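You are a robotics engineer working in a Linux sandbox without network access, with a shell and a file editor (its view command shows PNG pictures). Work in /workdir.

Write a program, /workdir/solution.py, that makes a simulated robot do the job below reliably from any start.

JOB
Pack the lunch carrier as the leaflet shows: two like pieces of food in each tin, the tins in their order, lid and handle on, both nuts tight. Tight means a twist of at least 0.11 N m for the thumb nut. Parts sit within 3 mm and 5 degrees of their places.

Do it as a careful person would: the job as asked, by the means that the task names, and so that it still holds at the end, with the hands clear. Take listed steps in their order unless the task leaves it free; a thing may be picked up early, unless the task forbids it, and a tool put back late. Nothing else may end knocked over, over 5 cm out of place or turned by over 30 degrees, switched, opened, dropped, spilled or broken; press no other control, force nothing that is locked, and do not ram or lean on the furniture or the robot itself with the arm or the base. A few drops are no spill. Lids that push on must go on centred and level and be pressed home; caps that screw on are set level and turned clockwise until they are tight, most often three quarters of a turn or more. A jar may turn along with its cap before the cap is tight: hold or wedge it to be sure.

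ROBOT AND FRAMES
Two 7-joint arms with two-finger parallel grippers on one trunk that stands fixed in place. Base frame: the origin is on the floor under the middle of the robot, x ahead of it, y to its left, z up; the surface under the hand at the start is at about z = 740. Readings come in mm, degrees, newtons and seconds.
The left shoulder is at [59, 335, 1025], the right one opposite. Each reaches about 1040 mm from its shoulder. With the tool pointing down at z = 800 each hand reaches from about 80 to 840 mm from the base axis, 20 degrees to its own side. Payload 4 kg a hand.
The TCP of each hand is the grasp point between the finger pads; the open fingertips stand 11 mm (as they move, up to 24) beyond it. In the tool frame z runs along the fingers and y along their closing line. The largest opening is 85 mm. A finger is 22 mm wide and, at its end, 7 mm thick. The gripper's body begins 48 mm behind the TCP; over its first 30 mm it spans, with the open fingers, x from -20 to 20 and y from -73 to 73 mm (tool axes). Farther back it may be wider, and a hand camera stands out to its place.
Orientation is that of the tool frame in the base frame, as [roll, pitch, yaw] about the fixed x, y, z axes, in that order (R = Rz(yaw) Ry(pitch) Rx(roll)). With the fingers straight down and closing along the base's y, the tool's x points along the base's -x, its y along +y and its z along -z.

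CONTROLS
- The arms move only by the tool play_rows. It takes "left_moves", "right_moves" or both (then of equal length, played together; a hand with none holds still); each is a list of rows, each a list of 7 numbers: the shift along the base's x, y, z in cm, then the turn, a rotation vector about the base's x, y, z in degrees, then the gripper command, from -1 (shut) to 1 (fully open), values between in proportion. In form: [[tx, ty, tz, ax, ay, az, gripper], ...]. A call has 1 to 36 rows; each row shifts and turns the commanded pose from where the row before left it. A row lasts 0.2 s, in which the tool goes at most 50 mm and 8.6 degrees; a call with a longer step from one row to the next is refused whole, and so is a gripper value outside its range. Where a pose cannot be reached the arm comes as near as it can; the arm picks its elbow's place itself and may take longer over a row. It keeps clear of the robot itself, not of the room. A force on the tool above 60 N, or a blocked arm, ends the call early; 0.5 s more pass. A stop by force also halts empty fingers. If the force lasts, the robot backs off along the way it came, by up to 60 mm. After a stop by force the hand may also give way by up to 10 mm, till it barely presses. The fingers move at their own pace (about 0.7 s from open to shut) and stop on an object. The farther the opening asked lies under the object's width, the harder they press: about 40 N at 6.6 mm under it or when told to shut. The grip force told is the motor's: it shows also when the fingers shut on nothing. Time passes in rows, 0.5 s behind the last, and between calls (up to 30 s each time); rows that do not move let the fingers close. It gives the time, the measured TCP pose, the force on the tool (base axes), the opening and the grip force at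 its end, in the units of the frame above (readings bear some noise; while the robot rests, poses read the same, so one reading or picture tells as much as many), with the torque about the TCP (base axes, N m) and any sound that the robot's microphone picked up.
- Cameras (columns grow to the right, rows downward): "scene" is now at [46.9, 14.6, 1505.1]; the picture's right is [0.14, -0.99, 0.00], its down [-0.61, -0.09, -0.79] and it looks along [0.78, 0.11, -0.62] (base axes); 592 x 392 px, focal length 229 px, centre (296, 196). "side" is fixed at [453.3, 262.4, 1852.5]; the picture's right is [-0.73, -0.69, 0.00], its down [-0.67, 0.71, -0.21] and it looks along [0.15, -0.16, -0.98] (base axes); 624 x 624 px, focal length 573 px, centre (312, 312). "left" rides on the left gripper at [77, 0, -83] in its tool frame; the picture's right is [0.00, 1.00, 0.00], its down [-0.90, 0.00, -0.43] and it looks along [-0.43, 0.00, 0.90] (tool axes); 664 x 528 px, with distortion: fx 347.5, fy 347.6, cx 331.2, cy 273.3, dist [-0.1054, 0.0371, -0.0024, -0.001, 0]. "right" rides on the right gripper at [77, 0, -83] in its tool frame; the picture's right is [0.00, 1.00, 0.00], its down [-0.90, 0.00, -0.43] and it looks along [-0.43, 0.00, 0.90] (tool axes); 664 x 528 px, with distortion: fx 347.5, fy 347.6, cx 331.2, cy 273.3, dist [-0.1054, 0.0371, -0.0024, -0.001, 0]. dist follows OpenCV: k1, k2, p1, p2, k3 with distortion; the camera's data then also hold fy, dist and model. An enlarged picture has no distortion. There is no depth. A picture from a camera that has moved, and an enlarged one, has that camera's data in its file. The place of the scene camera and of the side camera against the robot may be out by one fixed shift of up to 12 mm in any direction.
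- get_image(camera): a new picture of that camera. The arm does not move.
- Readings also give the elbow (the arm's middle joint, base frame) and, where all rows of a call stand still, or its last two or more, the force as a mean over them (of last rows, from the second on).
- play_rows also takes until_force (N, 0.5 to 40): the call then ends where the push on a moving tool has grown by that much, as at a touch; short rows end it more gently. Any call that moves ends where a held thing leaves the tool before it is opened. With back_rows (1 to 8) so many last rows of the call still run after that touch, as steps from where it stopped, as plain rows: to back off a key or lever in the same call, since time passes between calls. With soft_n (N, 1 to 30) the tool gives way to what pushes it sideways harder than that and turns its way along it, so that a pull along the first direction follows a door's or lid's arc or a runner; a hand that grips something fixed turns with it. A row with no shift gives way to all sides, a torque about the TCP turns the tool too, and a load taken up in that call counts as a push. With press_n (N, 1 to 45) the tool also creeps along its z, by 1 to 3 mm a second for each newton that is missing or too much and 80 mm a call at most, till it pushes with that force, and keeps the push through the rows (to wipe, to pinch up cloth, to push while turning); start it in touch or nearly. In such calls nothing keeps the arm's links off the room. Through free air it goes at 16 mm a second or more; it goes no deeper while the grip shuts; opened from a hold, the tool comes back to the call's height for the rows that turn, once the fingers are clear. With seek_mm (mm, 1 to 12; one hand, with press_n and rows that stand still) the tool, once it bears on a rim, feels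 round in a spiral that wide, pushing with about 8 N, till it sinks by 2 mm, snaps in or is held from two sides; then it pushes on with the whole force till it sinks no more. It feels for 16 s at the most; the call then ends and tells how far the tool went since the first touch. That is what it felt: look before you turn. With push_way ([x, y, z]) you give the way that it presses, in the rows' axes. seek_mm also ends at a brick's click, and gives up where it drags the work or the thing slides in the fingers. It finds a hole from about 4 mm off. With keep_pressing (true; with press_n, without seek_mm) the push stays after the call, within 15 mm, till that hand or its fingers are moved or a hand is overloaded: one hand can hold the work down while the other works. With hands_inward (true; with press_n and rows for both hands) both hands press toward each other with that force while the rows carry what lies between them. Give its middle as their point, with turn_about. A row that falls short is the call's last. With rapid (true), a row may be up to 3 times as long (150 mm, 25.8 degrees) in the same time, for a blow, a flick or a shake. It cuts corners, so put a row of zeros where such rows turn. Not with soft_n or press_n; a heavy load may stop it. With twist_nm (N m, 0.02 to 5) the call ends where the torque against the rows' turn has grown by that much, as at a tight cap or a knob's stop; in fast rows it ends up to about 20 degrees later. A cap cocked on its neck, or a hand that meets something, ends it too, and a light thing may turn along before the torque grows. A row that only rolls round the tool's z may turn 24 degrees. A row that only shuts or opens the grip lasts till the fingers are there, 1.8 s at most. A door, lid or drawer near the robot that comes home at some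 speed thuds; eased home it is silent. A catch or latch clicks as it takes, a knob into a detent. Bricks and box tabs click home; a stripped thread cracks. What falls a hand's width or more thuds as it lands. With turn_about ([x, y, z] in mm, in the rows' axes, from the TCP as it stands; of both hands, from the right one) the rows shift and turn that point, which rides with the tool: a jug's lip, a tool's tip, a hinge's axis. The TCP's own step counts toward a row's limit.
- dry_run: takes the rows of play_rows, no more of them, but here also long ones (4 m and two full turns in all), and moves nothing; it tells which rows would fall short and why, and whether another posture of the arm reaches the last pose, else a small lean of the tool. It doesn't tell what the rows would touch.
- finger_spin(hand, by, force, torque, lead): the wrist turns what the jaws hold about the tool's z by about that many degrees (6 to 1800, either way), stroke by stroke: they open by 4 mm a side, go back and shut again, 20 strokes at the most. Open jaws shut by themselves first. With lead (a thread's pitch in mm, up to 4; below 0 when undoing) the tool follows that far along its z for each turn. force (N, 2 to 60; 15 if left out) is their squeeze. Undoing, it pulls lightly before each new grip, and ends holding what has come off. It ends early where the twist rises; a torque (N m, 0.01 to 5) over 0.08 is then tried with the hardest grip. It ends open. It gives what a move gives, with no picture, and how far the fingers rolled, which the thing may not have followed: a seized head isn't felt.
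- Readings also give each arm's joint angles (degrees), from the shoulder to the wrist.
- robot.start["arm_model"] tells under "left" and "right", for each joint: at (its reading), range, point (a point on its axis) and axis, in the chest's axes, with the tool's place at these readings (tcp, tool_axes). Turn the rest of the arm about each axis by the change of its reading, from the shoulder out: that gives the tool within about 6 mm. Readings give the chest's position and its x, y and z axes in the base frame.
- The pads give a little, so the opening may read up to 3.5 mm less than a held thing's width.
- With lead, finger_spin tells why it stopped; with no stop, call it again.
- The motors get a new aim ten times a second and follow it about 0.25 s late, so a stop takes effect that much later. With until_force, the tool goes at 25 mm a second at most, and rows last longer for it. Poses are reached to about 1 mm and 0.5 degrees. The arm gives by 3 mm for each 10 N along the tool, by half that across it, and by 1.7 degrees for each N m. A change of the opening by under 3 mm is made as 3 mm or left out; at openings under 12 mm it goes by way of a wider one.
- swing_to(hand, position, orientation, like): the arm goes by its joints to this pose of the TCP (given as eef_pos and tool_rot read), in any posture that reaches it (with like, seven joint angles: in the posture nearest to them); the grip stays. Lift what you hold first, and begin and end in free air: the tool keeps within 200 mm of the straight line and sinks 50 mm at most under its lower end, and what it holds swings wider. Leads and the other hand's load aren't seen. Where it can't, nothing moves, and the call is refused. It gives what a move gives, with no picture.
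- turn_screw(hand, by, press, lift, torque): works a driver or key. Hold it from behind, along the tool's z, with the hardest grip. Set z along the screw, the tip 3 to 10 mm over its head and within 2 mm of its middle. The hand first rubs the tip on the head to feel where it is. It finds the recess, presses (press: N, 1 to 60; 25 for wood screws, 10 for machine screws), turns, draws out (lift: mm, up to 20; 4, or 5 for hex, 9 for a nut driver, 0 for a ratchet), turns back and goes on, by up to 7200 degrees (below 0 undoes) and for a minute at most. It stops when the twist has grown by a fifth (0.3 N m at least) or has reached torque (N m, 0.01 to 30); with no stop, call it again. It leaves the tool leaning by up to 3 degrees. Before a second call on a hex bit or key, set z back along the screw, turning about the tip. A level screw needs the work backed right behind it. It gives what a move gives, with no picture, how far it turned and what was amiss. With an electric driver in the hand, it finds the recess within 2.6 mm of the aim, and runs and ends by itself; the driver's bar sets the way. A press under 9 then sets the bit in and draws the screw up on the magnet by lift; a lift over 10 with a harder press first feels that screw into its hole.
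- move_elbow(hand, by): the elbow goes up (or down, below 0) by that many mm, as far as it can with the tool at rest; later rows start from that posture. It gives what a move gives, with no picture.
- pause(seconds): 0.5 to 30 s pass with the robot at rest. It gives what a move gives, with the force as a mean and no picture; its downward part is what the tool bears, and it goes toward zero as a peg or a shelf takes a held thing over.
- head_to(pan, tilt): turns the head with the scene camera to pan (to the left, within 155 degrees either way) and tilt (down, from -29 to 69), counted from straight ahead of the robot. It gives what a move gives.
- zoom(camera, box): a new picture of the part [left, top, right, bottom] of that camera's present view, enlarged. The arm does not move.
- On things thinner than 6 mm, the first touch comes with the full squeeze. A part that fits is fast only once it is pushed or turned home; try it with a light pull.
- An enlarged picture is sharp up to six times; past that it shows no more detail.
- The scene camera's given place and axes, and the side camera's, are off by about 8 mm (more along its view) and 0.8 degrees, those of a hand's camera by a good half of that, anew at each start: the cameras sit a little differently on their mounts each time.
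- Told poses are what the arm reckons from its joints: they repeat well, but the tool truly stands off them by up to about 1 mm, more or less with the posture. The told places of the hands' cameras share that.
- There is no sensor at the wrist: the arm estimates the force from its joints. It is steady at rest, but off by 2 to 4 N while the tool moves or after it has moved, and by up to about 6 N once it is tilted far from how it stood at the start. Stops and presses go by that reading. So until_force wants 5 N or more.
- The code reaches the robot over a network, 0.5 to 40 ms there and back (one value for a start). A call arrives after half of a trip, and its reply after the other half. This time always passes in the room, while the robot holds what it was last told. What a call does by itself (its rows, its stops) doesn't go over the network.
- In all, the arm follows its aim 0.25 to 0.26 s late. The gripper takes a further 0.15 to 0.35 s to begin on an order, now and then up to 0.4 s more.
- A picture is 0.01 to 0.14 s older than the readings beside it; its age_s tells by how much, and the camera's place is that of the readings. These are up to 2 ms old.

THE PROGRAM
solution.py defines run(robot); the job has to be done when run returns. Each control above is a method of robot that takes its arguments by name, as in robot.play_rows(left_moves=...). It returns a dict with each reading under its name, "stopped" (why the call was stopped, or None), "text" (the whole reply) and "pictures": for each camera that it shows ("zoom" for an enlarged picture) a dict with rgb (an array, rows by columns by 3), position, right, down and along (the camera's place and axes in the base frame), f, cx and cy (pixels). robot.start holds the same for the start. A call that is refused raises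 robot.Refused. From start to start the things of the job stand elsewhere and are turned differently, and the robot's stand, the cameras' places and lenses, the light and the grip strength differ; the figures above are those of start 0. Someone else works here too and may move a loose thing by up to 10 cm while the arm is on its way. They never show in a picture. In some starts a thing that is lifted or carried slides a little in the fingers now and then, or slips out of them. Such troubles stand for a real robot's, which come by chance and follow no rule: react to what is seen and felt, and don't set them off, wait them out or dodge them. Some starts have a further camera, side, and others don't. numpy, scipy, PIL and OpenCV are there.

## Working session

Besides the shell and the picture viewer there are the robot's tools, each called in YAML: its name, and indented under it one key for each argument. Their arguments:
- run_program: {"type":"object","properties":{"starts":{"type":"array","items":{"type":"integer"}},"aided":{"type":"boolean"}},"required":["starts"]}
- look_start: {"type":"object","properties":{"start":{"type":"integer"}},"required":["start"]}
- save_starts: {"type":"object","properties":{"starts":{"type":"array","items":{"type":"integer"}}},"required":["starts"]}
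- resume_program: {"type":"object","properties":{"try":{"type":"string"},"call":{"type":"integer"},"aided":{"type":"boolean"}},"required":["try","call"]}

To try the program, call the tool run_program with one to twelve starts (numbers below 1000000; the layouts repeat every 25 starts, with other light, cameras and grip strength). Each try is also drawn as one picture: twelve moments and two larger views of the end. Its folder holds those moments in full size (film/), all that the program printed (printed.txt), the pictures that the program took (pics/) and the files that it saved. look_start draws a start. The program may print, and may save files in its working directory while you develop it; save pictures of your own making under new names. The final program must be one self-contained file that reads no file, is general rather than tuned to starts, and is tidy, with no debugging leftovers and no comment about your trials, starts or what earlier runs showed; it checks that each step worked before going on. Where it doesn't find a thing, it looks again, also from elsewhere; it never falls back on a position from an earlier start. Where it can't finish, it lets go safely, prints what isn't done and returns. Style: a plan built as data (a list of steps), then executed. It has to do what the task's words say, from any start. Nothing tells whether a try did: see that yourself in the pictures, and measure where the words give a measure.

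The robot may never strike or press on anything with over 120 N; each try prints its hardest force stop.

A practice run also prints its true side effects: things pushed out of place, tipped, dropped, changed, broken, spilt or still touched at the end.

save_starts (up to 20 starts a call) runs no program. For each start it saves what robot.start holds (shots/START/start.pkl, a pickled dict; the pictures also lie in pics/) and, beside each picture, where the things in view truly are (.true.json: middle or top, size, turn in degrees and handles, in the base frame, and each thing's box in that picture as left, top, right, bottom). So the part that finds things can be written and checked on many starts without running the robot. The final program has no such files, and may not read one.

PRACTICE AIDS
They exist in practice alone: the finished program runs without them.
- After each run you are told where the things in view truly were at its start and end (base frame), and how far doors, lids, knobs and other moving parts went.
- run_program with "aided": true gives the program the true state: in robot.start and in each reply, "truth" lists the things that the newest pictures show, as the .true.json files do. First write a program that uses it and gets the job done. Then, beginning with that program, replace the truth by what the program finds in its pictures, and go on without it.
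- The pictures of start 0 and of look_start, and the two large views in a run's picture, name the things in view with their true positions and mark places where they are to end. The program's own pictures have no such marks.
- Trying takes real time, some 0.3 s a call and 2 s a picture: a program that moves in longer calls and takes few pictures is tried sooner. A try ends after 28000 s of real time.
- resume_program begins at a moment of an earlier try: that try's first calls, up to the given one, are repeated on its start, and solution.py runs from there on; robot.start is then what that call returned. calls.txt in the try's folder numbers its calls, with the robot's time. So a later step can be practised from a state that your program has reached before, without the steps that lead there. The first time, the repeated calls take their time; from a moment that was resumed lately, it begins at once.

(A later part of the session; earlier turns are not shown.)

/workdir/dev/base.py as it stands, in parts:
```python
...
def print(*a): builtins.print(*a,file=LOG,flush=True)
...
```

View /workdir/dev/m1.png

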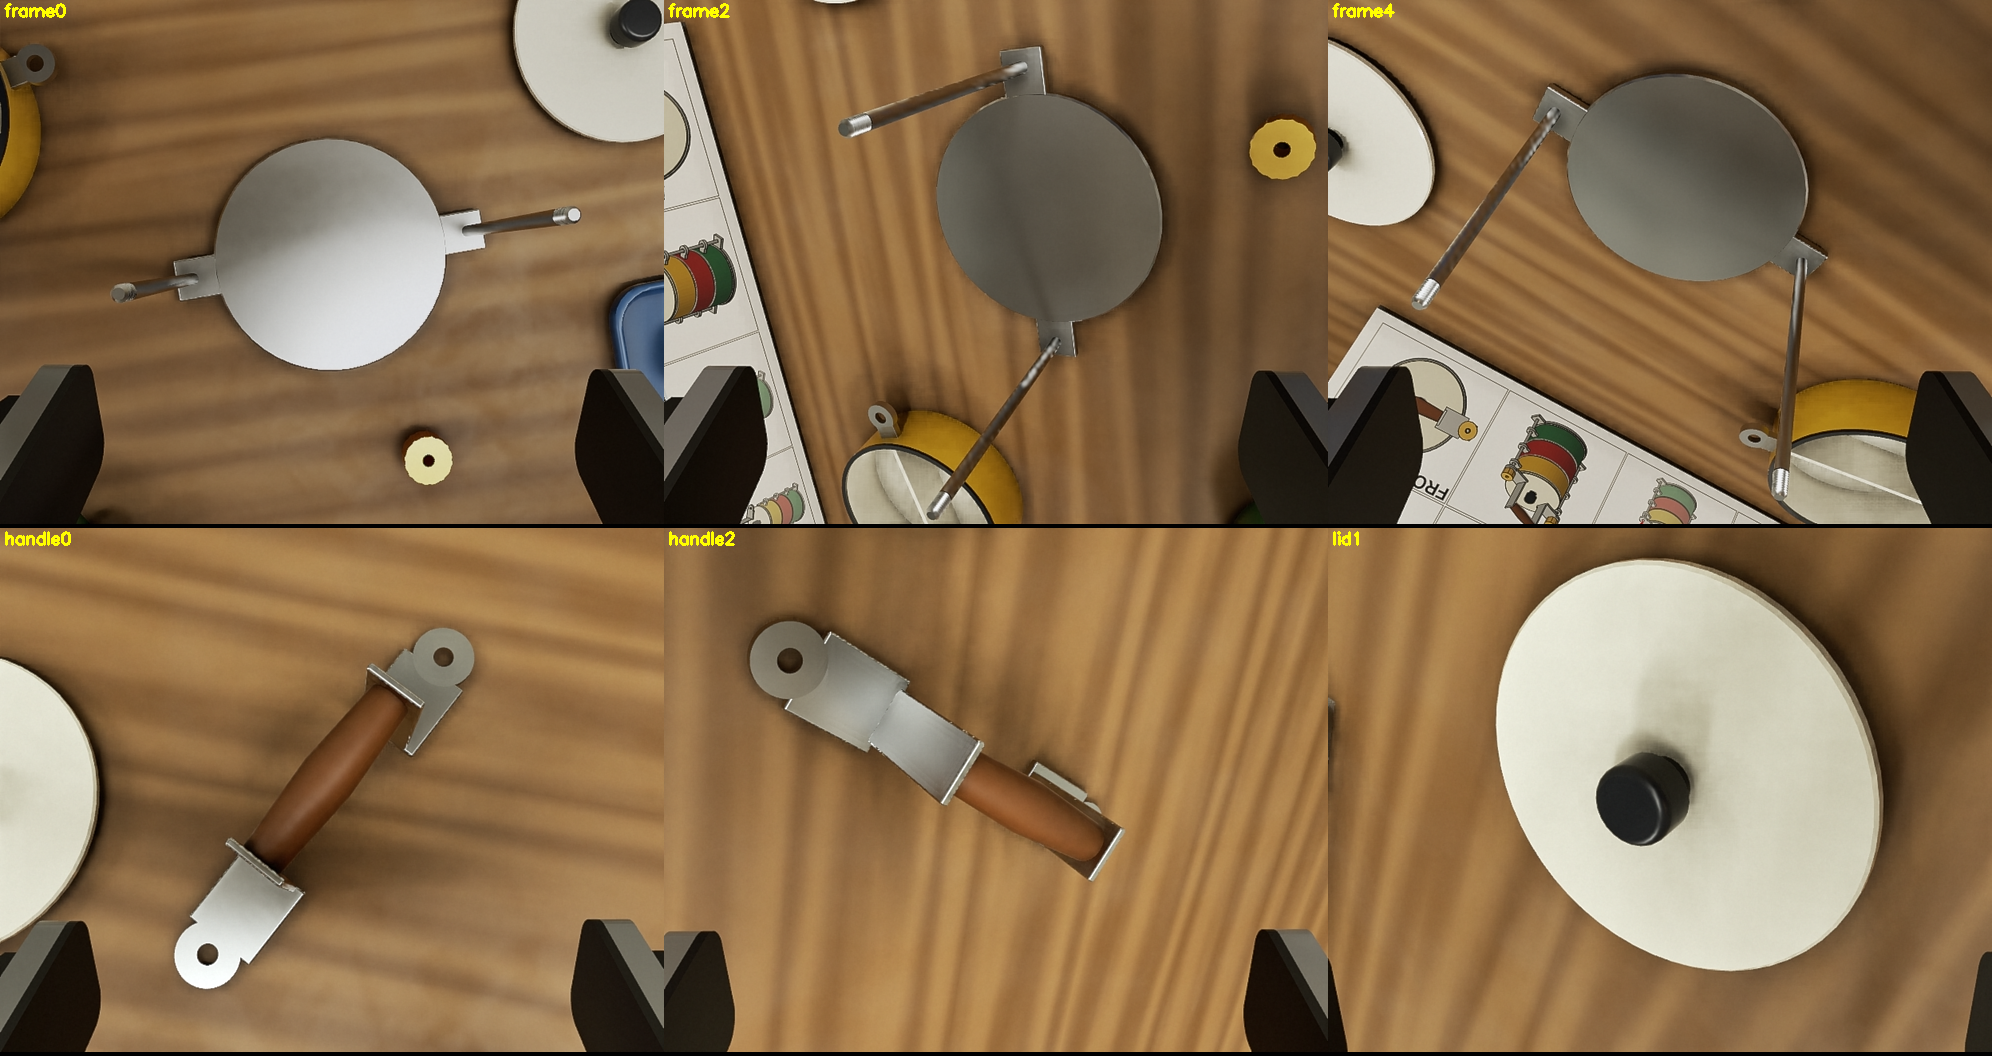

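```bash
cd /workdir; ls; ls dev runs; wc -l dev/*.py solution.py; cat dev/base.py
```

```text
dev
pics
runs
shots
solution.py
start0
dev:
ba.py
base.py
cal_0_left_cam.json
cal_0_left_tcp.json
cal_4_left_cam.json
cal_4_left_tcp.json
cal_6_left_cam.json
cal_6_left_tcp.json
fit_tin.py
jo.py
leaves.png
m1.png
m2.png
m3.png
mont.py
scenes0.png
scenes1.png
scenes2.png
stack.py
summ.py
summ.txt
t0.png
t1.png
t2.png
t3.png
t4.png
t5.png
t6.png
t7.png
t8.png

runs:
003_start0
004_start0
005_start0
006_start0
007_start0
007_start4
007_start6
008_start0
008_start10
008_start15
008_start23
008_start6
009_start0
010_start0
011_start0
012_start0
013_start0
014_start0
015_start0
016_start0
017_start0
018_start0
019_start0
   87 dev/ba.py
   96 dev/base.py
   28 dev/fit_tin.py
   29 dev/jo.py
   13 dev/mont.py
   36 dev/stack.py
   10 dev/summ.py
  131 solution.py
  430 total
import numpy as np, cv2, pickle, time
from scipy.spatial.transform import Rotation as Rot
np.set_printoptions(precision=2,suppress=True,linewidth=200)
import builtins
LOG=open('log.txt','w')
def print(*a): builtins.print(*a,file=LOG,flush=True)
DOWN=Rot.from_euler('xyz',[180,0,180],degrees=True)
SH={'left':np.array([60,330,1025.]),'right':np.array([60,-330,1025.])}
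def rz(a): return Rot.from_euler('z',a,degrees=True)
def ori(yaw,tilt=0.0,az=0.0):
    a=np.radians(az)
    return Rot.from_rotvec(np.radians(tilt)*np.array([np.sin(a),-np.cos(a),0]))*rz(yaw)*DOWN
def split(R):
    z=R.apply([0,0,1]); ax=np.cross([0,0,-1],z); s=np.linalg.norm(ax)
    t=ax/s*np.arctan2(s,-z[2]) if s>1e-9 else np.zeros(3)
    x=(Rot.from_rotvec(-t)*R).apply([-1,0,0])
    return np.degrees(np.arctan2(x[1],x[0])),t
def azim(h,p,R):
    w=np.array(p)-309.5*R.apply([0,0,1])-SH[h]; return np.degrees(np.arctan2(w[1],w[0]))
def reach(h,p,R): return np.linalg.norm(np.array(p)-309.5*R.apply([0,0,1])-SH[h])
def unit(a): return np.array([np.cos(np.radians(a)),np.sin(np.radians(a)),0])
def tip(g): return 24.3-13.3*(g/85)**2.3
class B:
    def __init__(s, robot, grip=None):
        s.r=robot; s.last=robot.start; s.grip=grip or {'left':1.0,'right':1.0}
        s.cmd={h:s.pose(h) for h in ('left','right')}; s.T={}; s.note(robot.start); s.quiet=False
    def note(s,o):
        if o.get('truth'):
            new={}
            for t in o['truth']: new.setdefault(t['name'],[]).append(t)
            s.T.update(new)
    def pose(s,h):
        return np.array(s.last[h+'_eef_pos'],float), Rot.from_euler('xyz',s.last[h+'_tool_rot'],degrees=True)
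    def sync(s,h): s.cmd[h]=s.pose(h)
    def call(s,name,**k):
        o=getattr(s.r,name)(**k)
        if 'left_eef_pos' in o: s.last=o
        s.note(o)
        return o
    def show(s,tag,h,o):
        extra=[l for l in o['text'].split('\n') if not l.startswith(('left','right','time_s','chest','head'))]
        if not s.quiet: print(tag,h[0],'->',o[h+'_eef_pos'],o[h+'_tool_rot'],'F',o.get(h+'_mean force',o[h+'_force']),'T',o[h+'_torque'],'gap',o[h+'_finger_gap'],o[h+'_finger_force'],'J',o[h+'_joint angles'],'t',o['time_s'],o['stopped'] or '',extra or '')
    def move(s,h,p,R=None,step=40,astep=8,still=0,free=True,**k):
        if R is None: R=s.cmd[h][1]
        p0,R0=s.pose(h) if free else s.cmd[h]; p=np.array(p,float)
        y0,t0=split(R0); y1,t1=split(R)
        j7=s.last[h+'_joint angles'][6]; psi=180-j7 if h=='left' else 180+j7
        a0=azim(h,p0,R0); a1=azim(h,p,R)
        y0=y0+360*np.round((a0+psi-y0)/360); y1=a1+(y1-a1)%360
        if abs((y1-y0+180)%360-180)<15: y1=y0+(y1-y0+180)%360-180
        ang=np.hypot(y1-y0,np.degrees(np.linalg.norm(t1-t0)))
        n=max(1,int(np.ceil(max(np.linalg.norm(p-p0)/step,ang/astep))))
        Rs=[Rot.from_rotvec(t0+(t1-t0)*i/n)*rz(y0+(y1-y0)*i/n)*DOWN for i in range(n+1)]
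        rows=[[*map(float,(p-p0)/n/10),*map(float,(Rs[i+1]*Rs[i].inv()).as_rotvec(degrees=True)),s.grip[h]] for i in range(n)]+[[0]*6+[s.grip[h]]]*still
        s.cmd[h]=(p,R)
        for i in range(0,len(rows),36):
            o=s.call('play_rows',**{h+'_moves':rows[i:i+36]},**k)
            if o['stopped']: s.sync(h); break
        s.show(f'move {p} r{reach(h,p,R):.0f} {k or ""}',h,o)
        return o
    def by(s,h,d,**k): return s.move(h,s.cmd[h][0]+d,**k)
    def rows(s,h,rows,**k):
        o=s.call('play_rows',**{h+'_moves':[list(map(float,r)) for r in rows]},**k)
        s.show(f'rows {len(rows)} {np.array(rows[0])} {k or ""}',h,o)
        return o
    def jaw(s,h,gap):
        s.grip[h]=gap/42.5-1
        return s.rows(h,[[0]*6+[s.grip[h]]]*2)
    def still(s,h,n=3): return s.rows(h,[[0]*6+[s.grip[h]]]*n)
    def truth(s,*names):
        for n in names: print('   TRUE',n,[(t['centre'],t['yaw'],t['tilt'],t['foot_top_z']) for t in s.T.get(n,[])])
    def save(s,name,o,h=None):
        o=dict(o); o['reading']={k:v for k,v in s.last.items() if k not in('pictures','truth')}; o['hand']=h
        pickle.dump(o,open(name+'.pkl','wb'))
        for c,p in o['pictures'].items(): cv2.imwrite(f'{name}.png',p['rgb'][...,::-1])
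    def snap(s,h,name):
        o=s.call('get_image',camera=h); s.save(name,o,h); return o
    def zoom(s,h,box,name):
        o=s.call('zoom',camera=h,box=box); s.save(name,o,h); return o
    def lookpose(s,X,dist,R):
        al=R.apply([-0.43,0,0.903]); c=np.array(X,float)-al*dist
        return c-R.apply([77,0,-82]),R
    def zoomat(s,h,X,size,name):
        p,R=s.pose(h); c=p+R.apply([77,0,-82]); d=R.inv().apply(np.array(X,float)-c)
        z=d@[-0.43,0,0.903]; u=331+347*d[1]/z; v=273+347*(d@[-0.903,0,-0.43])/z
        w=max(56,size*347/z/2)
        return s.zoom(h,[float(max(0,u-w)),float(max(0,v-w*.8)),float(min(664,u+w)),float(min(528,v+w*.8))],name)
    def scene(s,X,size,name,cam='scene'):
        c=s.r.start['pictures'][cam] if cam in s.r.start.get('pictures',{}) else s.call('get_image',camera=cam)['pictures'][cam]
        s.r.start.setdefault('pictures',{})[cam]=c
        d=np.array(X)-c['position']; z=d@c['along']; u=c['cx']+c['f']*d@c['right']/z; v=c['cy']+c['f']*d@c['down']/z; w=max(50,size*c['f']/z/2)
        k=c['rgb'].shape[0]/c['rgb'].shape[1]
        return s.zoom(cam,[float(u-w),float(v-w*k),float(u+w),float(v+w*k)],name)
    def see(s):
        s.call('get_image',camera='scene')
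    def at(s,n,i=0): t=s.T[n][i]; return np.array([*t['centre'][:2],t['foot_top_z'][0]]),t['yaw']
```

```bash
cd /workdir; cat dev/ba.py; cat dev/fit_tin.py; cat dev/stack.py
```

```text
import numpy as np, cv2, pickle, json
from scipy.spatial.transform import Rotation as Rot
from scipy.optimize import least_squares
np.set_printoptions(precision=2,suppress=True,linewidth=200)
A=np.radians(25.5)
MOUNT=np.array([[0,1,0],[-np.cos(A),0,-np.sin(A)],[-np.sin(A),0,np.cos(A)]])
class V:
    def __init__(s,f,src='tcp'):
        o=pickle.load(open(f,'rb')); p=list(o['pictures'].values())[0]; s.p=p; s.name=f
        h=o['hand']; s.rgb=p['rgb']; s.img=cv2.GaussianBlur(p['rgb'].astype(np.float32),(0,0),0.8)
        s.M=Rot.from_matrix(np.array([p['right'],p['down'],p['along']])).as_matrix()
        s.R=s.M.T@MOUNT
        s.gap=o['reading'][h+'_finger_gap']; s.reading=o['reading']
        s.tcp=np.array(o['reading'][h+'_eef_pos']) if src=='tcp' else p['position']-s.R@[77,0,-82]
    def cam(s,cal):
        return s.tcp+s.R@(np.array([77,0,-82.])+cal[:3]), Rot.from_rotvec(cal[3:6],degrees=True).as_matrix()@s.M
    def proj(s,P,cal):
        c,M=s.cam(cal); q=(P-c)@M.T; x=q[:,0]/q[:,2]; y=q[:,1]/q[:,2]; p=s.p
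        if len(cal)>6: r=x*x+y*y; g=1+cal[9]/100*r; x=x*g*(1+cal[6]/100)+cal[7]/347; y=y*g*(1+cal[6]/100+cal[10]/100)+cal[8]/347
        if 'dist' in p:
            k1,k2,p1,p2,k3=p['dist']; r=x*x+y*y; g=1+k1*r+k2*r*r
            x,y=x*g+2*p1*x*y+p2*(r+2*x*x),y*g+p1*(r+2*y*y)+2*p2*x*y
        return np.c_[p['cx']-.5+p['f']*x,p['cy']-.5+p.get('fy',p['f'])*y]
def circle(c,r,n,a0=0,a1=360):
    a=np.radians(np.linspace(a0,a1,n,endpoint=False)+(a1-a0)/n/2); o=np.c_[np.cos(a),np.sin(a),0*a]
    return np.array(c)+r*o,np.c_[-o[:,1],o[:,0],0*a],o
def line(a,b,out,n):
    a=np.array(a,float);b=np.array(b,float);t=(np.arange(n)[:,None]+.5)/n
    return a+(b-a)*t,np.tile((b-a)/np.linalg.norm(b-a),(n,1)),np.tile(np.array(out,float),(n,1))
def search(v,uv,nrm,rng,pol):
    t=np.arange(-rng-1,rng+1.01,0.5,dtype=np.float32); tn=np.c_[-nrm[:,1],nrm[:,0]]
    prof=0
    for k in(-1,0,1):
        q=(uv+k*tn)[:,None]+t[None,:,None]*nrm[:,None]
        prof=prof+cv2.remap(v.img,q[...,0].astype(np.float32),q[...,1].astype(np.float32),cv2.INTER_LINEAR,borderMode=cv2.BORDER_REPLICATE)/3
    d=prof[:,2:]-prof[:,:-2]; t=t[1:-1]; g=np.linalg.norm(d,axis=2)
    lum=d.sum(2); ch=np.log(prof[...,2]+8)-np.log(prof[...,0]+8); ch=ch[:,2:]-ch[:,:-2]
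    ok=np.where(np.abs(pol)[:,None]==1,lum*pol[:,None]>0,np.where(np.abs(pol)[:,None]==2,ch*pol[:,None]>0.01,True))
    pk=(g[:,1:-1]>=g[:,2:])&(g[:,1:-1]>=g[:,:-2])&ok[:,1:-1]
    sc=np.where(pk,np.minimum(g[:,1:-1],25 if rng<6 else 80)*np.exp(-.5*(t[1:-1]/rng/.7)**2),0)
    i=sc.argmax(1)+1; r=np.arange(len(i)); a,b,c=g[r,i-1],g[r,i],g[r,i+1]
    off=t[i]+.25*(a-c)/np.minimum(a-2*b+c,-1e-6)
    H,W=v.img.shape[:2]; ins=(uv[:,0]>3)&(uv[:,0]<W-4)&(uv[:,1]>3)&(uv[:,1]<H-4)
    return off,np.where(ins&(sc.max(1)>0),b,0)
def bundle(views,model,x0,free,ranges=(25,15,8,5,3,3,2,2),minstr=5,show=None,verbose=True):
    """x: dict; model(x,cam_in_obj)->list of (name,(P,T,O),pol,mask)"""
    x=dict(x0)
    def cal(x): return np.array([x.get('c%d'%i,0) for i in range(11)])
    def world(x,v):
        if x.get('tool'): R,t=v.R,v.tcp
        else: R=Rot.from_euler('xyz',[x.get('rx',0),x.get('ry',0),x['yaw']],degrees=True).as_matrix(); t=np.array([x['x'],x['y'],x['z']])
        c=R.T@(v.cam(cal(x))[0]-t); E=model(x,c,v)
        P,T,O=[np.vstack([e[1][k] for e in E])@R.T for k in range(3)]
        return P+t,T,O,E
    for rng in ranges:
        obs=[]
        for v in views:
            P,T,O,E=world(x,v); uv=v.proj(P,cal(x)); tn=v.proj(P+.1*T,cal(x))-uv; tn/=np.linalg.norm(tn,axis=1)[:,None]
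            n=np.c_[tn[:,1],-tn[:,0]]; n*=np.sign(((v.proj(P+.1*O,cal(x))-uv)*n).sum(1))[:,None]
            pol=np.concatenate([np.full(len(e[1][0]),e[2]) for e in E]); m=np.concatenate([np.ones(len(e[1][0]),bool)&e[3] for e in E])
            nm=np.concatenate([[e[0]]*len(e[1][0]) for e in E])
            off,st=search(v,uv,n,rng,pol); k=m&(st>minstr); obs.append((v,k,uv+off[:,None]*n,n,nm,uv,m))
        def res(p):
            y=dict(x); y.update(zip(free,p))
            return np.concatenate([((v.proj(world(y,v)[0][k],cal(y))-q[k])*n[k]).sum(1) for v,k,q,n,_,_,_ in obs])
        s=least_squares(res,[x.get(k,0) for k in free],loss='cauchy',f_scale=max(rng/4,.5),max_nfev=8,diff_step=None)
        x.update(zip(free,s.x))
    r=s.fun
    if verbose:
        print(' '.join(f'{k}={x[k]:.2f}' for k in free),'| med',np.median(np.abs(r)).round(2),'n',len(r))
        if verbose>1:
            nm=np.concatenate([o[4][o[1]] for o in obs]); print('   ',{str(a):(round(float(np.median(r[nm==a])),2),round(float(np.median(np.abs(r[nm==a]))),2),int((nm==a).sum())) for a in np.unique(nm)})
            i=0;o2=[]
            for o in obs: o2.append(np.median(np.abs(r[i:i+o[1].sum()]))); i+=o[1].sum()
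            print('    per view',np.array(o2))
    if show:
        ims=[]
        for v,k,q,n,nm,uv,m in obs:
            im=cv2.resize(v.rgb[...,::-1],None,fx=2,fy=2,interpolation=cv2.INTER_CUBIC)
            for a,kk in zip(uv[m],k[m]): cv2.circle(im,tuple(np.round((a*2+.5)*8).astype(int)),12,(0,255,0) if kk else (0,0,255),-1,cv2.LINE_AA,3)
            cv2.imwrite(f'{show}{len(ims)}.png',im); ims.append(im)
    return x
def truth(start,name):
    import glob
    for f in sorted(glob.glob(f'/workdir/shots/{start}/pics/*.true.json')):
        for t in json.load(open(f))['things']:
            if t['name']==name: return t
from ba import *
def tin(x,c,v):
    E=[]
    def hidden(P):
        k=(40-P[:,2])/(c[2]-P[:,2]); Q=P+(c-P)*k[:,None]; return np.hypot(Q[:,0],Q[:,1])<62.5
    o=circle([0,0,40],x['ro'],90); far=(o[2]*(c-o[0])).sum(1)<0; E.append(('rimo',o,1,far))
    E.append(('rimin',circle([0,0,40],x['ri'],90),-1,~far))
    E.append(('rimif',circle([0,0,x['zi']],x['ri'],90),-1,far))
    if x.get('ears'):
      o=circle([0,0,x['zb']],x['rb'],60); E.append(('bot',o,0,(o[2]*(c-o[0])).sum(1)>40))
      o=circle([0,0,x['zf']],x['rf'],60); k=(40-x['zf'])/(c[2]-x['zf']); Q=o[0]+(c-o[0])*k; E.append(('floor',o,0,np.hypot(Q[:,0],Q[:,1])<54))
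      for s in(1,-1):
        o=circle([s*x['ex'],0,x['ez']],x['er'],24,-110+90-90*s,110+90-90*s); E.append(('ear',o,0,~hidden(o[0])))
        o=circle([s*x['ex'],0,x['ez']],x['hr'],12); E.append(('hole',o,0,~hidden(o[0])))
        o=line([-50,s*x['dy'],x['dz']],[50,s*x['dy'],x['dz']],[0,s,0],20); E.append(('div',o,-1,True))
    return E
if __name__=='__main__':
  for st in(0,4,6):
    t=truth(st,'green tin'); print(st,t['centre'],t['yaw'])
    for src in('tcp','cam'):
        vs=[V(f'../runs/007_start{st}/tin{i}.pkl',src) for i in range(9)]
        x=dict(x=t['centre'][0],y=t['centre'][1],z=740,yaw=t['yaw'],ro=60.1,ri=57,zi=38,ex=75,ez=32,er=9.5,hr=4.1,dy=1.5,dz=33,zb=0,rb=60,zf=3,rf=57)
        C=['c%d'%i for i in range(6)]
        x=bundle(vs,tin,x,['c0','c1','c2'],ranges=(40,30,20,12),verbose=0)
        x=bundle(vs,tin,x,['x','y','z']+C,ranges=(12,8,5,3),verbose=0)
        x['ears']=1
        x=bundle(vs,tin,x,['x','y','z','yaw','ro','zi','ri','ex','ez','er','hr','dy','dz','zb','rb','zf']+C,ranges=(8,5,3,3,2),verbose=2 if src=='tcp' else 1,show='t',minstr=3)
        json.dump({k:float(v) for k,v in x.items()},open(f'cal_{st}_left_{src}.json','w'))

def stack(b):
    b.quiet=True
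    for h,y in(('left',330),('right',-300)):
        o=b.call('swing_to',hand=h,position=[520,y,1000],orientation=[180,0,0],like=[0,25,0,85,0,70,0]); b.sync(h)
    def thread(l,name,dz,lim,force=8):
        b.see(); F,FY=b.at('carrier frame')
        for k in range(6):
            b.snap(l,name[:3]+'0'); X,y=b.at(name); e=(FY-y+90)%180-90; p,R=b.pose(l); g=F*[1,1,0]+rz(e).apply(p-X); R=rz(e+[0,.4,-.4,0,.8,-.8][k])*R
            b.move(l,g+[0,0,886.5-dz+15],R); b.move(l,g+[0,0,886.5-dz+4],R,still=2)
            o=b.move(l,g+[0,0,886.5-dz-8],step=2,until_force=5)
            if not o['stopped']: break
            print('missed',name); b.by(l,[0,0,12])
        b.move(l,g+[0,0,lim-8],step=5,until_force=force); b.snap(l,name[:3]+'2'); b.truth(name)
    def tin(name,yaw,floor,slide=None):
        l='left'; b.see(); G,y=b.at(name); y=y+180*np.round((yaw-y)/180); F,FY=b.at('carrier frame'); FY%=180
        g=G+58.5*unit(y+90); b.move(l,g+[0,0,200],ori(y)) if reach(l,g+[0,0,200],ori(y))<720 else b.move(l,g+[-40,0,100],ori(y)); b.jaw(l,30); b.move(l,g+[0,0,80]); b.move(l,g+[0,0,36],step=20); b.jaw(l,0)
        b.by(l,[-10,0,30]); b.move(l,[560,380,940]); g=F*[1,1,0]+58.5*unit(FY+90)
        b.move(l,g+[0,0,930],ori(FY),still=2); thread(l,name,28,floor)
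        if slide is not None: b.move(l,b.pose(l)[0]+slide,step=8,still=2)
        b.jaw(l,20); p=b.pose(l)[0]; b.move(l,[p[0],p[1],930]); b.move(l,[450,450,1000],ori(180))
    tin('green tin',105,747,[-105,70,0]); tin('red tin',19,787); tin('yellow tin',102,827)
    h='right'; b.see(); F,FY=b.at('carrier frame'); F[2]=0; FY%=180
    L=np.array([827,-78,740.]); R=ori(200,25,20)
    b.move(h,L+[0,0,110],R); b.jaw(h,50); b.move(h,L+[-8,-3,38],step=15); b.jaw(h,0); b.by(h,[0,0,40],still=2); b.snap(h,'l2')
    p,R=b.pose(h); d=rz(25).apply(p-b.at('carrier lid')[0]); R=rz(25)*R; b.quiet=False
    b.move(h,[720,-50,950]); b.move(h,F+d+[0,0,905],R); b.move(h,F+d+[0,0,875],step=10,still=2); b.snap(h,'l3'); b.truth('carrier lid')
    b.move(h,F+d+[0,0,850],step=2,until_force=6); b.still(h); b.snap(h,'l4'); b.truth('carrier lid')
    b.by(h,[0,0,-4],step=1,free=False); b.still(h);  b.snap(h,'l5'); b.truth('carrier lid')
    b.jaw(h,45); b.by(h,[-15,-15,70]); b.snap(h,'l6'); b.truth('carrier lid'); b.scene(F+[0,0,880],220,'sl6'); b.quiet=True
    H=np.array([854,-225,740.]); R=ori(152,22,-28)
    b.move(h,[700,-150,950]); b.move(h,H+[0,0,52]-R.apply([0,0,70]),R); b.move(h,H+[0,0,52]-R.apply([0,0,8]),step=15); b.jaw(h,0)
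    b.by(h,[-10,0,40],still=2); b.snap(h,'h2')
    X,y=b.at('carrier handle'); e=(FY-y)%180; p,R=b.pose(h); d=rz(e).apply(p-X); R=rz(e)*R
    b.move(h,[700,-150,990]); b.move(h,F+d+[0,0,920],R,still=2); thread(h,'carrier handle',0,871)
    b.jaw(h,45); b.by(h,[0,0,70]); b.snap(h,'h5'); b.move(h,[520,-250,1000],ori(180)); b.scene(F+[0,0,880],220,'sh5'); b.truth('carrier handle','carrier lid','carrier frame'); b.quiet=False
```

View /workdir/start0/pics/000_scene.png

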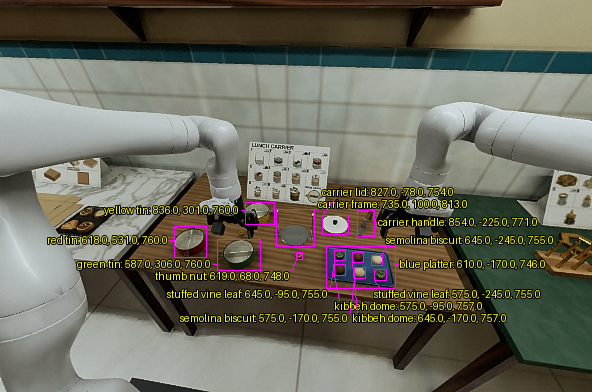

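```bash
cd /workdir; ls runs/007_start0 runs/008_start0 runs/004_start0 runs/005_start0 runs/006_start0| head -300 | tr '\n' ' '; python3 -c "
import json
d=json.load(open('shots/0/pics/000_scene.true.json'))
print(d.keys())
for t in d['things'][:30]: print(t)
" | cut -c1-330; cat dev/mont.py; nproc; free -g
```

```text
runs/004_start0: calls.txt film film.png frame_side.pkl frame_side_zoom.png frame_top.pkl frame_top_zoom.png handle_side.pkl handle_side_zoom.png handle_top.pkl handle_top_zoom.png leaf.pkl leaf0.pkl leaf0_zoom.png leaf1.pkl leaf1_zoom.png leaf2.pkl leaf2_zoom.png leaf3.pkl leaf3_zoom.png leaf_left.png lid_side.pkl lid_side_zoom.png nut_side.pkl nut_side_zoom.png nut_top.pkl nut_top_zoom.png pics platter_side.pkl platter_side_zoom.png platter_top.pkl platter_top_zoom.png printed.txt rod_foot.pkl rod_foot_zoom.png rod_top.pkl rod_top_zoom.png solution.py tin_ear1.pkl tin_ear1_zoom.png tin_ear2.pkl tin_ear2_zoom.png tin_side.pkl tin_side_zoom.png tin_top.pkl tin_top_zoom.png  runs/005_start0: calls.txt film film.png g1.pkl g1_zoom.png g2.pkl g2_zoom.png g3.pkl g3_zoom.png g4.pkl g4_zoom.png pics printed.txt rod0.pkl rod0_left.png rod1.pkl rod1_left.png solution.py  runs/006_start0: calls.txt film film.png g3.pkl g3_zoom.png g4.pkl g4_zoom.png g5.pkl g5_zoom.png pics printed.txt rod0.pkl rod0_left.png rod1.pkl rod1_left.png solution.py  runs/007_start0: calls.txt film film.png fing_left_0.pkl fing_left_0.png fing_left_50.pkl fing_left_50.png fing_left_85.pkl fing_left_85.png fing_right_0.pkl fing_right_0.png fing_right_50.pkl fing_right_50.png fing_right_85.pkl fing_right_85.png fingz_left_0.pkl fingz_left_0.png fingz_left_50.pkl fingz_left_50.png fingz_left_85.pkl fingz_left_85.png fingz_right_0.pkl fingz_right_0.png fingz_right_50.pkl fingz_right_50.png fingz_right_85.pkl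 fingz_right_85.png frame0.pkl frame0.png frame1.pkl frame1.png frame2.pkl frame2.png frame3.pkl frame3.png frame4.pkl frame4.png handle0.pkl handle0.png handle1.pkl handle1.png handle2.pkl handle2.png handle3.pkl handle3.png handle4.pkl handle4.png lid0.pkl lid0.png lid1.pkl lid1.png lid2.pkl lid2.png lid3.pkl lid3.png lid4.pkl lid4.png pics printed.txt solution.py tin0.pkl tin0.png tin1.pkl tin1.png tin2.pkl tin2.png tin3.pkl tin3.png tin4.pkl tin4.png tin5.pkl tin5.png tin6.pkl tin6.png tin7.pkl tin7.png tin8.pkl tin8.png tinplain.pkl tinplain.png  runs/008_start0: calls.txt film film.png fing_left_85.pkl fing_left_85.png fing_right_85.pkl fing_right_85.png fingz_left_0.pkl fingz_left_0.png fingz_left_85.pkl fingz_left_85.png fingz_right_0.pkl fingz_right_0.png fingz_right_85.pkl fingz_right_85.png log.txt pics printed.txt solution.py tin0.pkl tin0.png tin1.pkl tin1.png tin2.pkl tin2.png tin3.pkl tin3.png tin4.pkl tin4.png tin5.pkl tin5.png tin6.pkl tin6.png tin7.pkl tin7.png tin8.pkl tin8.png dict_keys(['time_s', 'things'])
{'name': 'carrier frame', 'centre': [735.0, 100.0, 813.0], 'size': [168.0, 126.0, 147.0], 'yaw': -90.0, 'tilt': 0, 'foot_top_z': [740.0, 886.0], 'box': [276, 209, 314, 246]}
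{'name': 'green tin', 'centre': [587.0, 306.0, 760.0], 'size': [169.0, 121.0, 40.0], 'yaw': -75.0, 'tilt': 0, 'foot_top_z': [740.0, 780.0], 'box': [217, 239, 260, 270]}
{'name': 'stuffed vine leaf', 'centre': [575.0, -245.0, 755.0], 'size': [43.0, 43.0, 22.0], 'yaw': -10.0, 'tilt': 0, 'foot_top_z': [744.0, 765.0], 'box': [374, 269, 386, 280]}
{'name': 'stuffed vine leaf', 'centre': [645.0, -95.0, 755.0], 'size': [43.0, 43.0, 22.0], 'yaw': 30.0, 'tilt': 0, 'foot_top_z': [744.0, 765.0], 'box': [334, 250, 345, 260]}
{'name': 'red tin', 'centre': [618.0, 531.0, 760.0], 'size': [169.0, 121.0, 40.0], 'yaw': 19.0, 'tilt': 0, 'foot_top_z': [740.0, 780.0], 'box': [174, 226, 206, 257]}
{'name': 'kibbeh dome', 'centre': [575.0, -95.0, 757.0], 'size': [43.0, 43.0, 27.0], 'yaw': -90.0, 'tilt': 0, 'foot_top_z': [744.0, 771.0], 'box': [334, 264, 345, 275]}
{'name': 'kibbeh dome', 'centre': [645.0, -170.0, 757.0], 'size': [43.0, 43.0, 27.0], 'yaw': 70.0, 'tilt': 0, 'foot_top_z': [744.0, 771.0], 'box': [352, 252, 363, 262]}
{'name': 'yellow tin', 'centre': [836.0, 301.0, 760.0], 'size': [169.0, 121.0, 40.0], 'yaw': -78.0, 'tilt': 0, 'foot_top_z': [740.0, 780.0], 'box': [245, 202, 274, 224]}
{'name': 'semolina biscuit', 'centre': [575.0, -170.0, 755.0], 'size': [43.0, 43.0, 22.0], 'yaw': -50.0, 'tilt': 0, 'foot_top_z': [744.0, 766.0], 'box': [354, 267, 365, 278]}
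{'name': 'semolina biscuit', 'centre': [645.0, -245.0, 755.0], 'size': [43.0, 43.0, 22.0], 'yaw': 110.0, 'tilt': 0, 'foot_top_z': [744.0, 766.0], 'box': [371, 255, 382, 265]}
{'name': 'carrier lid', 'centre': [827.0, -78.0, 754.0], 'size': [120.0, 120.0, 29.0], 'yaw': 79.0, 'tilt': 0, 'foot_top_z': [740.0, 769.0], 'box': [322, 215, 348, 234]}
{'name': 'carrier handle', 'centre': [854.0, -225.0, 771.0], 'size': [175.0, 30.0, 62.0], 'yaw': -28.0, 'tilt': 0, 'foot_top_z': [740.0, 802.0], 'box': [357, 210, 374, 236]}
{'name': 'thumb nut', 'centre': [706.0, 338.0, 748.0], 'size': [25.0, 25.0, 16.0], 'yaw': -123.0, 'tilt': 0, 'foot_top_z': [740.0, 756.0]}
{'name': 'thumb nut', 'centre': [619.0, 68.0, 748.0], 'size': [25.0, 25.0, 16.0], 'yaw': -17.0, 'tilt': 0, 'foot_top_z': [740.0, 756.0], 'box': [296, 252, 302, 259]}
{'name': 'blue platter', 'centre': [610.0, -170.0, 746.0], 'size': [250.0, 160.0, 12.0], 'yaw': -90.0, 'tilt': 0, 'foot_top_z': [740.0, 752.0], 'box': [326, 246, 395, 288]}
import sys, cv2, numpy as np, os
out=sys.argv[1]; cols=int(sys.argv[2]); fs=sys.argv[3:]
W,H=(664,528) if cols<=3 else (int(1992/cols),int(1992/cols*528/664))
ims=[]
for f in fs:
    rot=f.endswith('@'); f=f.rstrip('@')
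    im=cv2.imread(f)
    if rot: im=im[::-1,::-1]
    k=min(W/im.shape[1],H/im.shape[0]); im=cv2.resize(im,None,fx=k,fy=k,interpolation=cv2.INTER_AREA)
    c=np.zeros((H,W,3),np.uint8); c[:im.shape[0],:im.shape[1]]=im[:H,:W]
    cv2.putText(c,os.path.basename(f)[:-4],(4,16),0,0.55,(0,255,255),2); ims.append(c)
while len(ims)%cols: ims.append(np.zeros((H,W,3),np.uint8))
cv2.imwrite(out,np.vstack([np.hstack(ims[i:i+cols]) for i in range(0,len(ims),cols)]))
2
               total        used        free      shared  buff/cache   available
Mem:               3           0           3           0           0           3
Swap:              0           0           0
```

```bash
cd /workdir/dev; python3 mont.py m1.png 3 ../runs/007_start0/{fing_left_85,fingz_left_85,fingz_left_0,tin0,tinplain,frame0}.png; python3 mont.py m2.png 3 ../runs/004_start0/{nut_side,nut_top,platter_top,platter_side,rod_top,lid_side}_zoom.png
```

```text
(no output)
```

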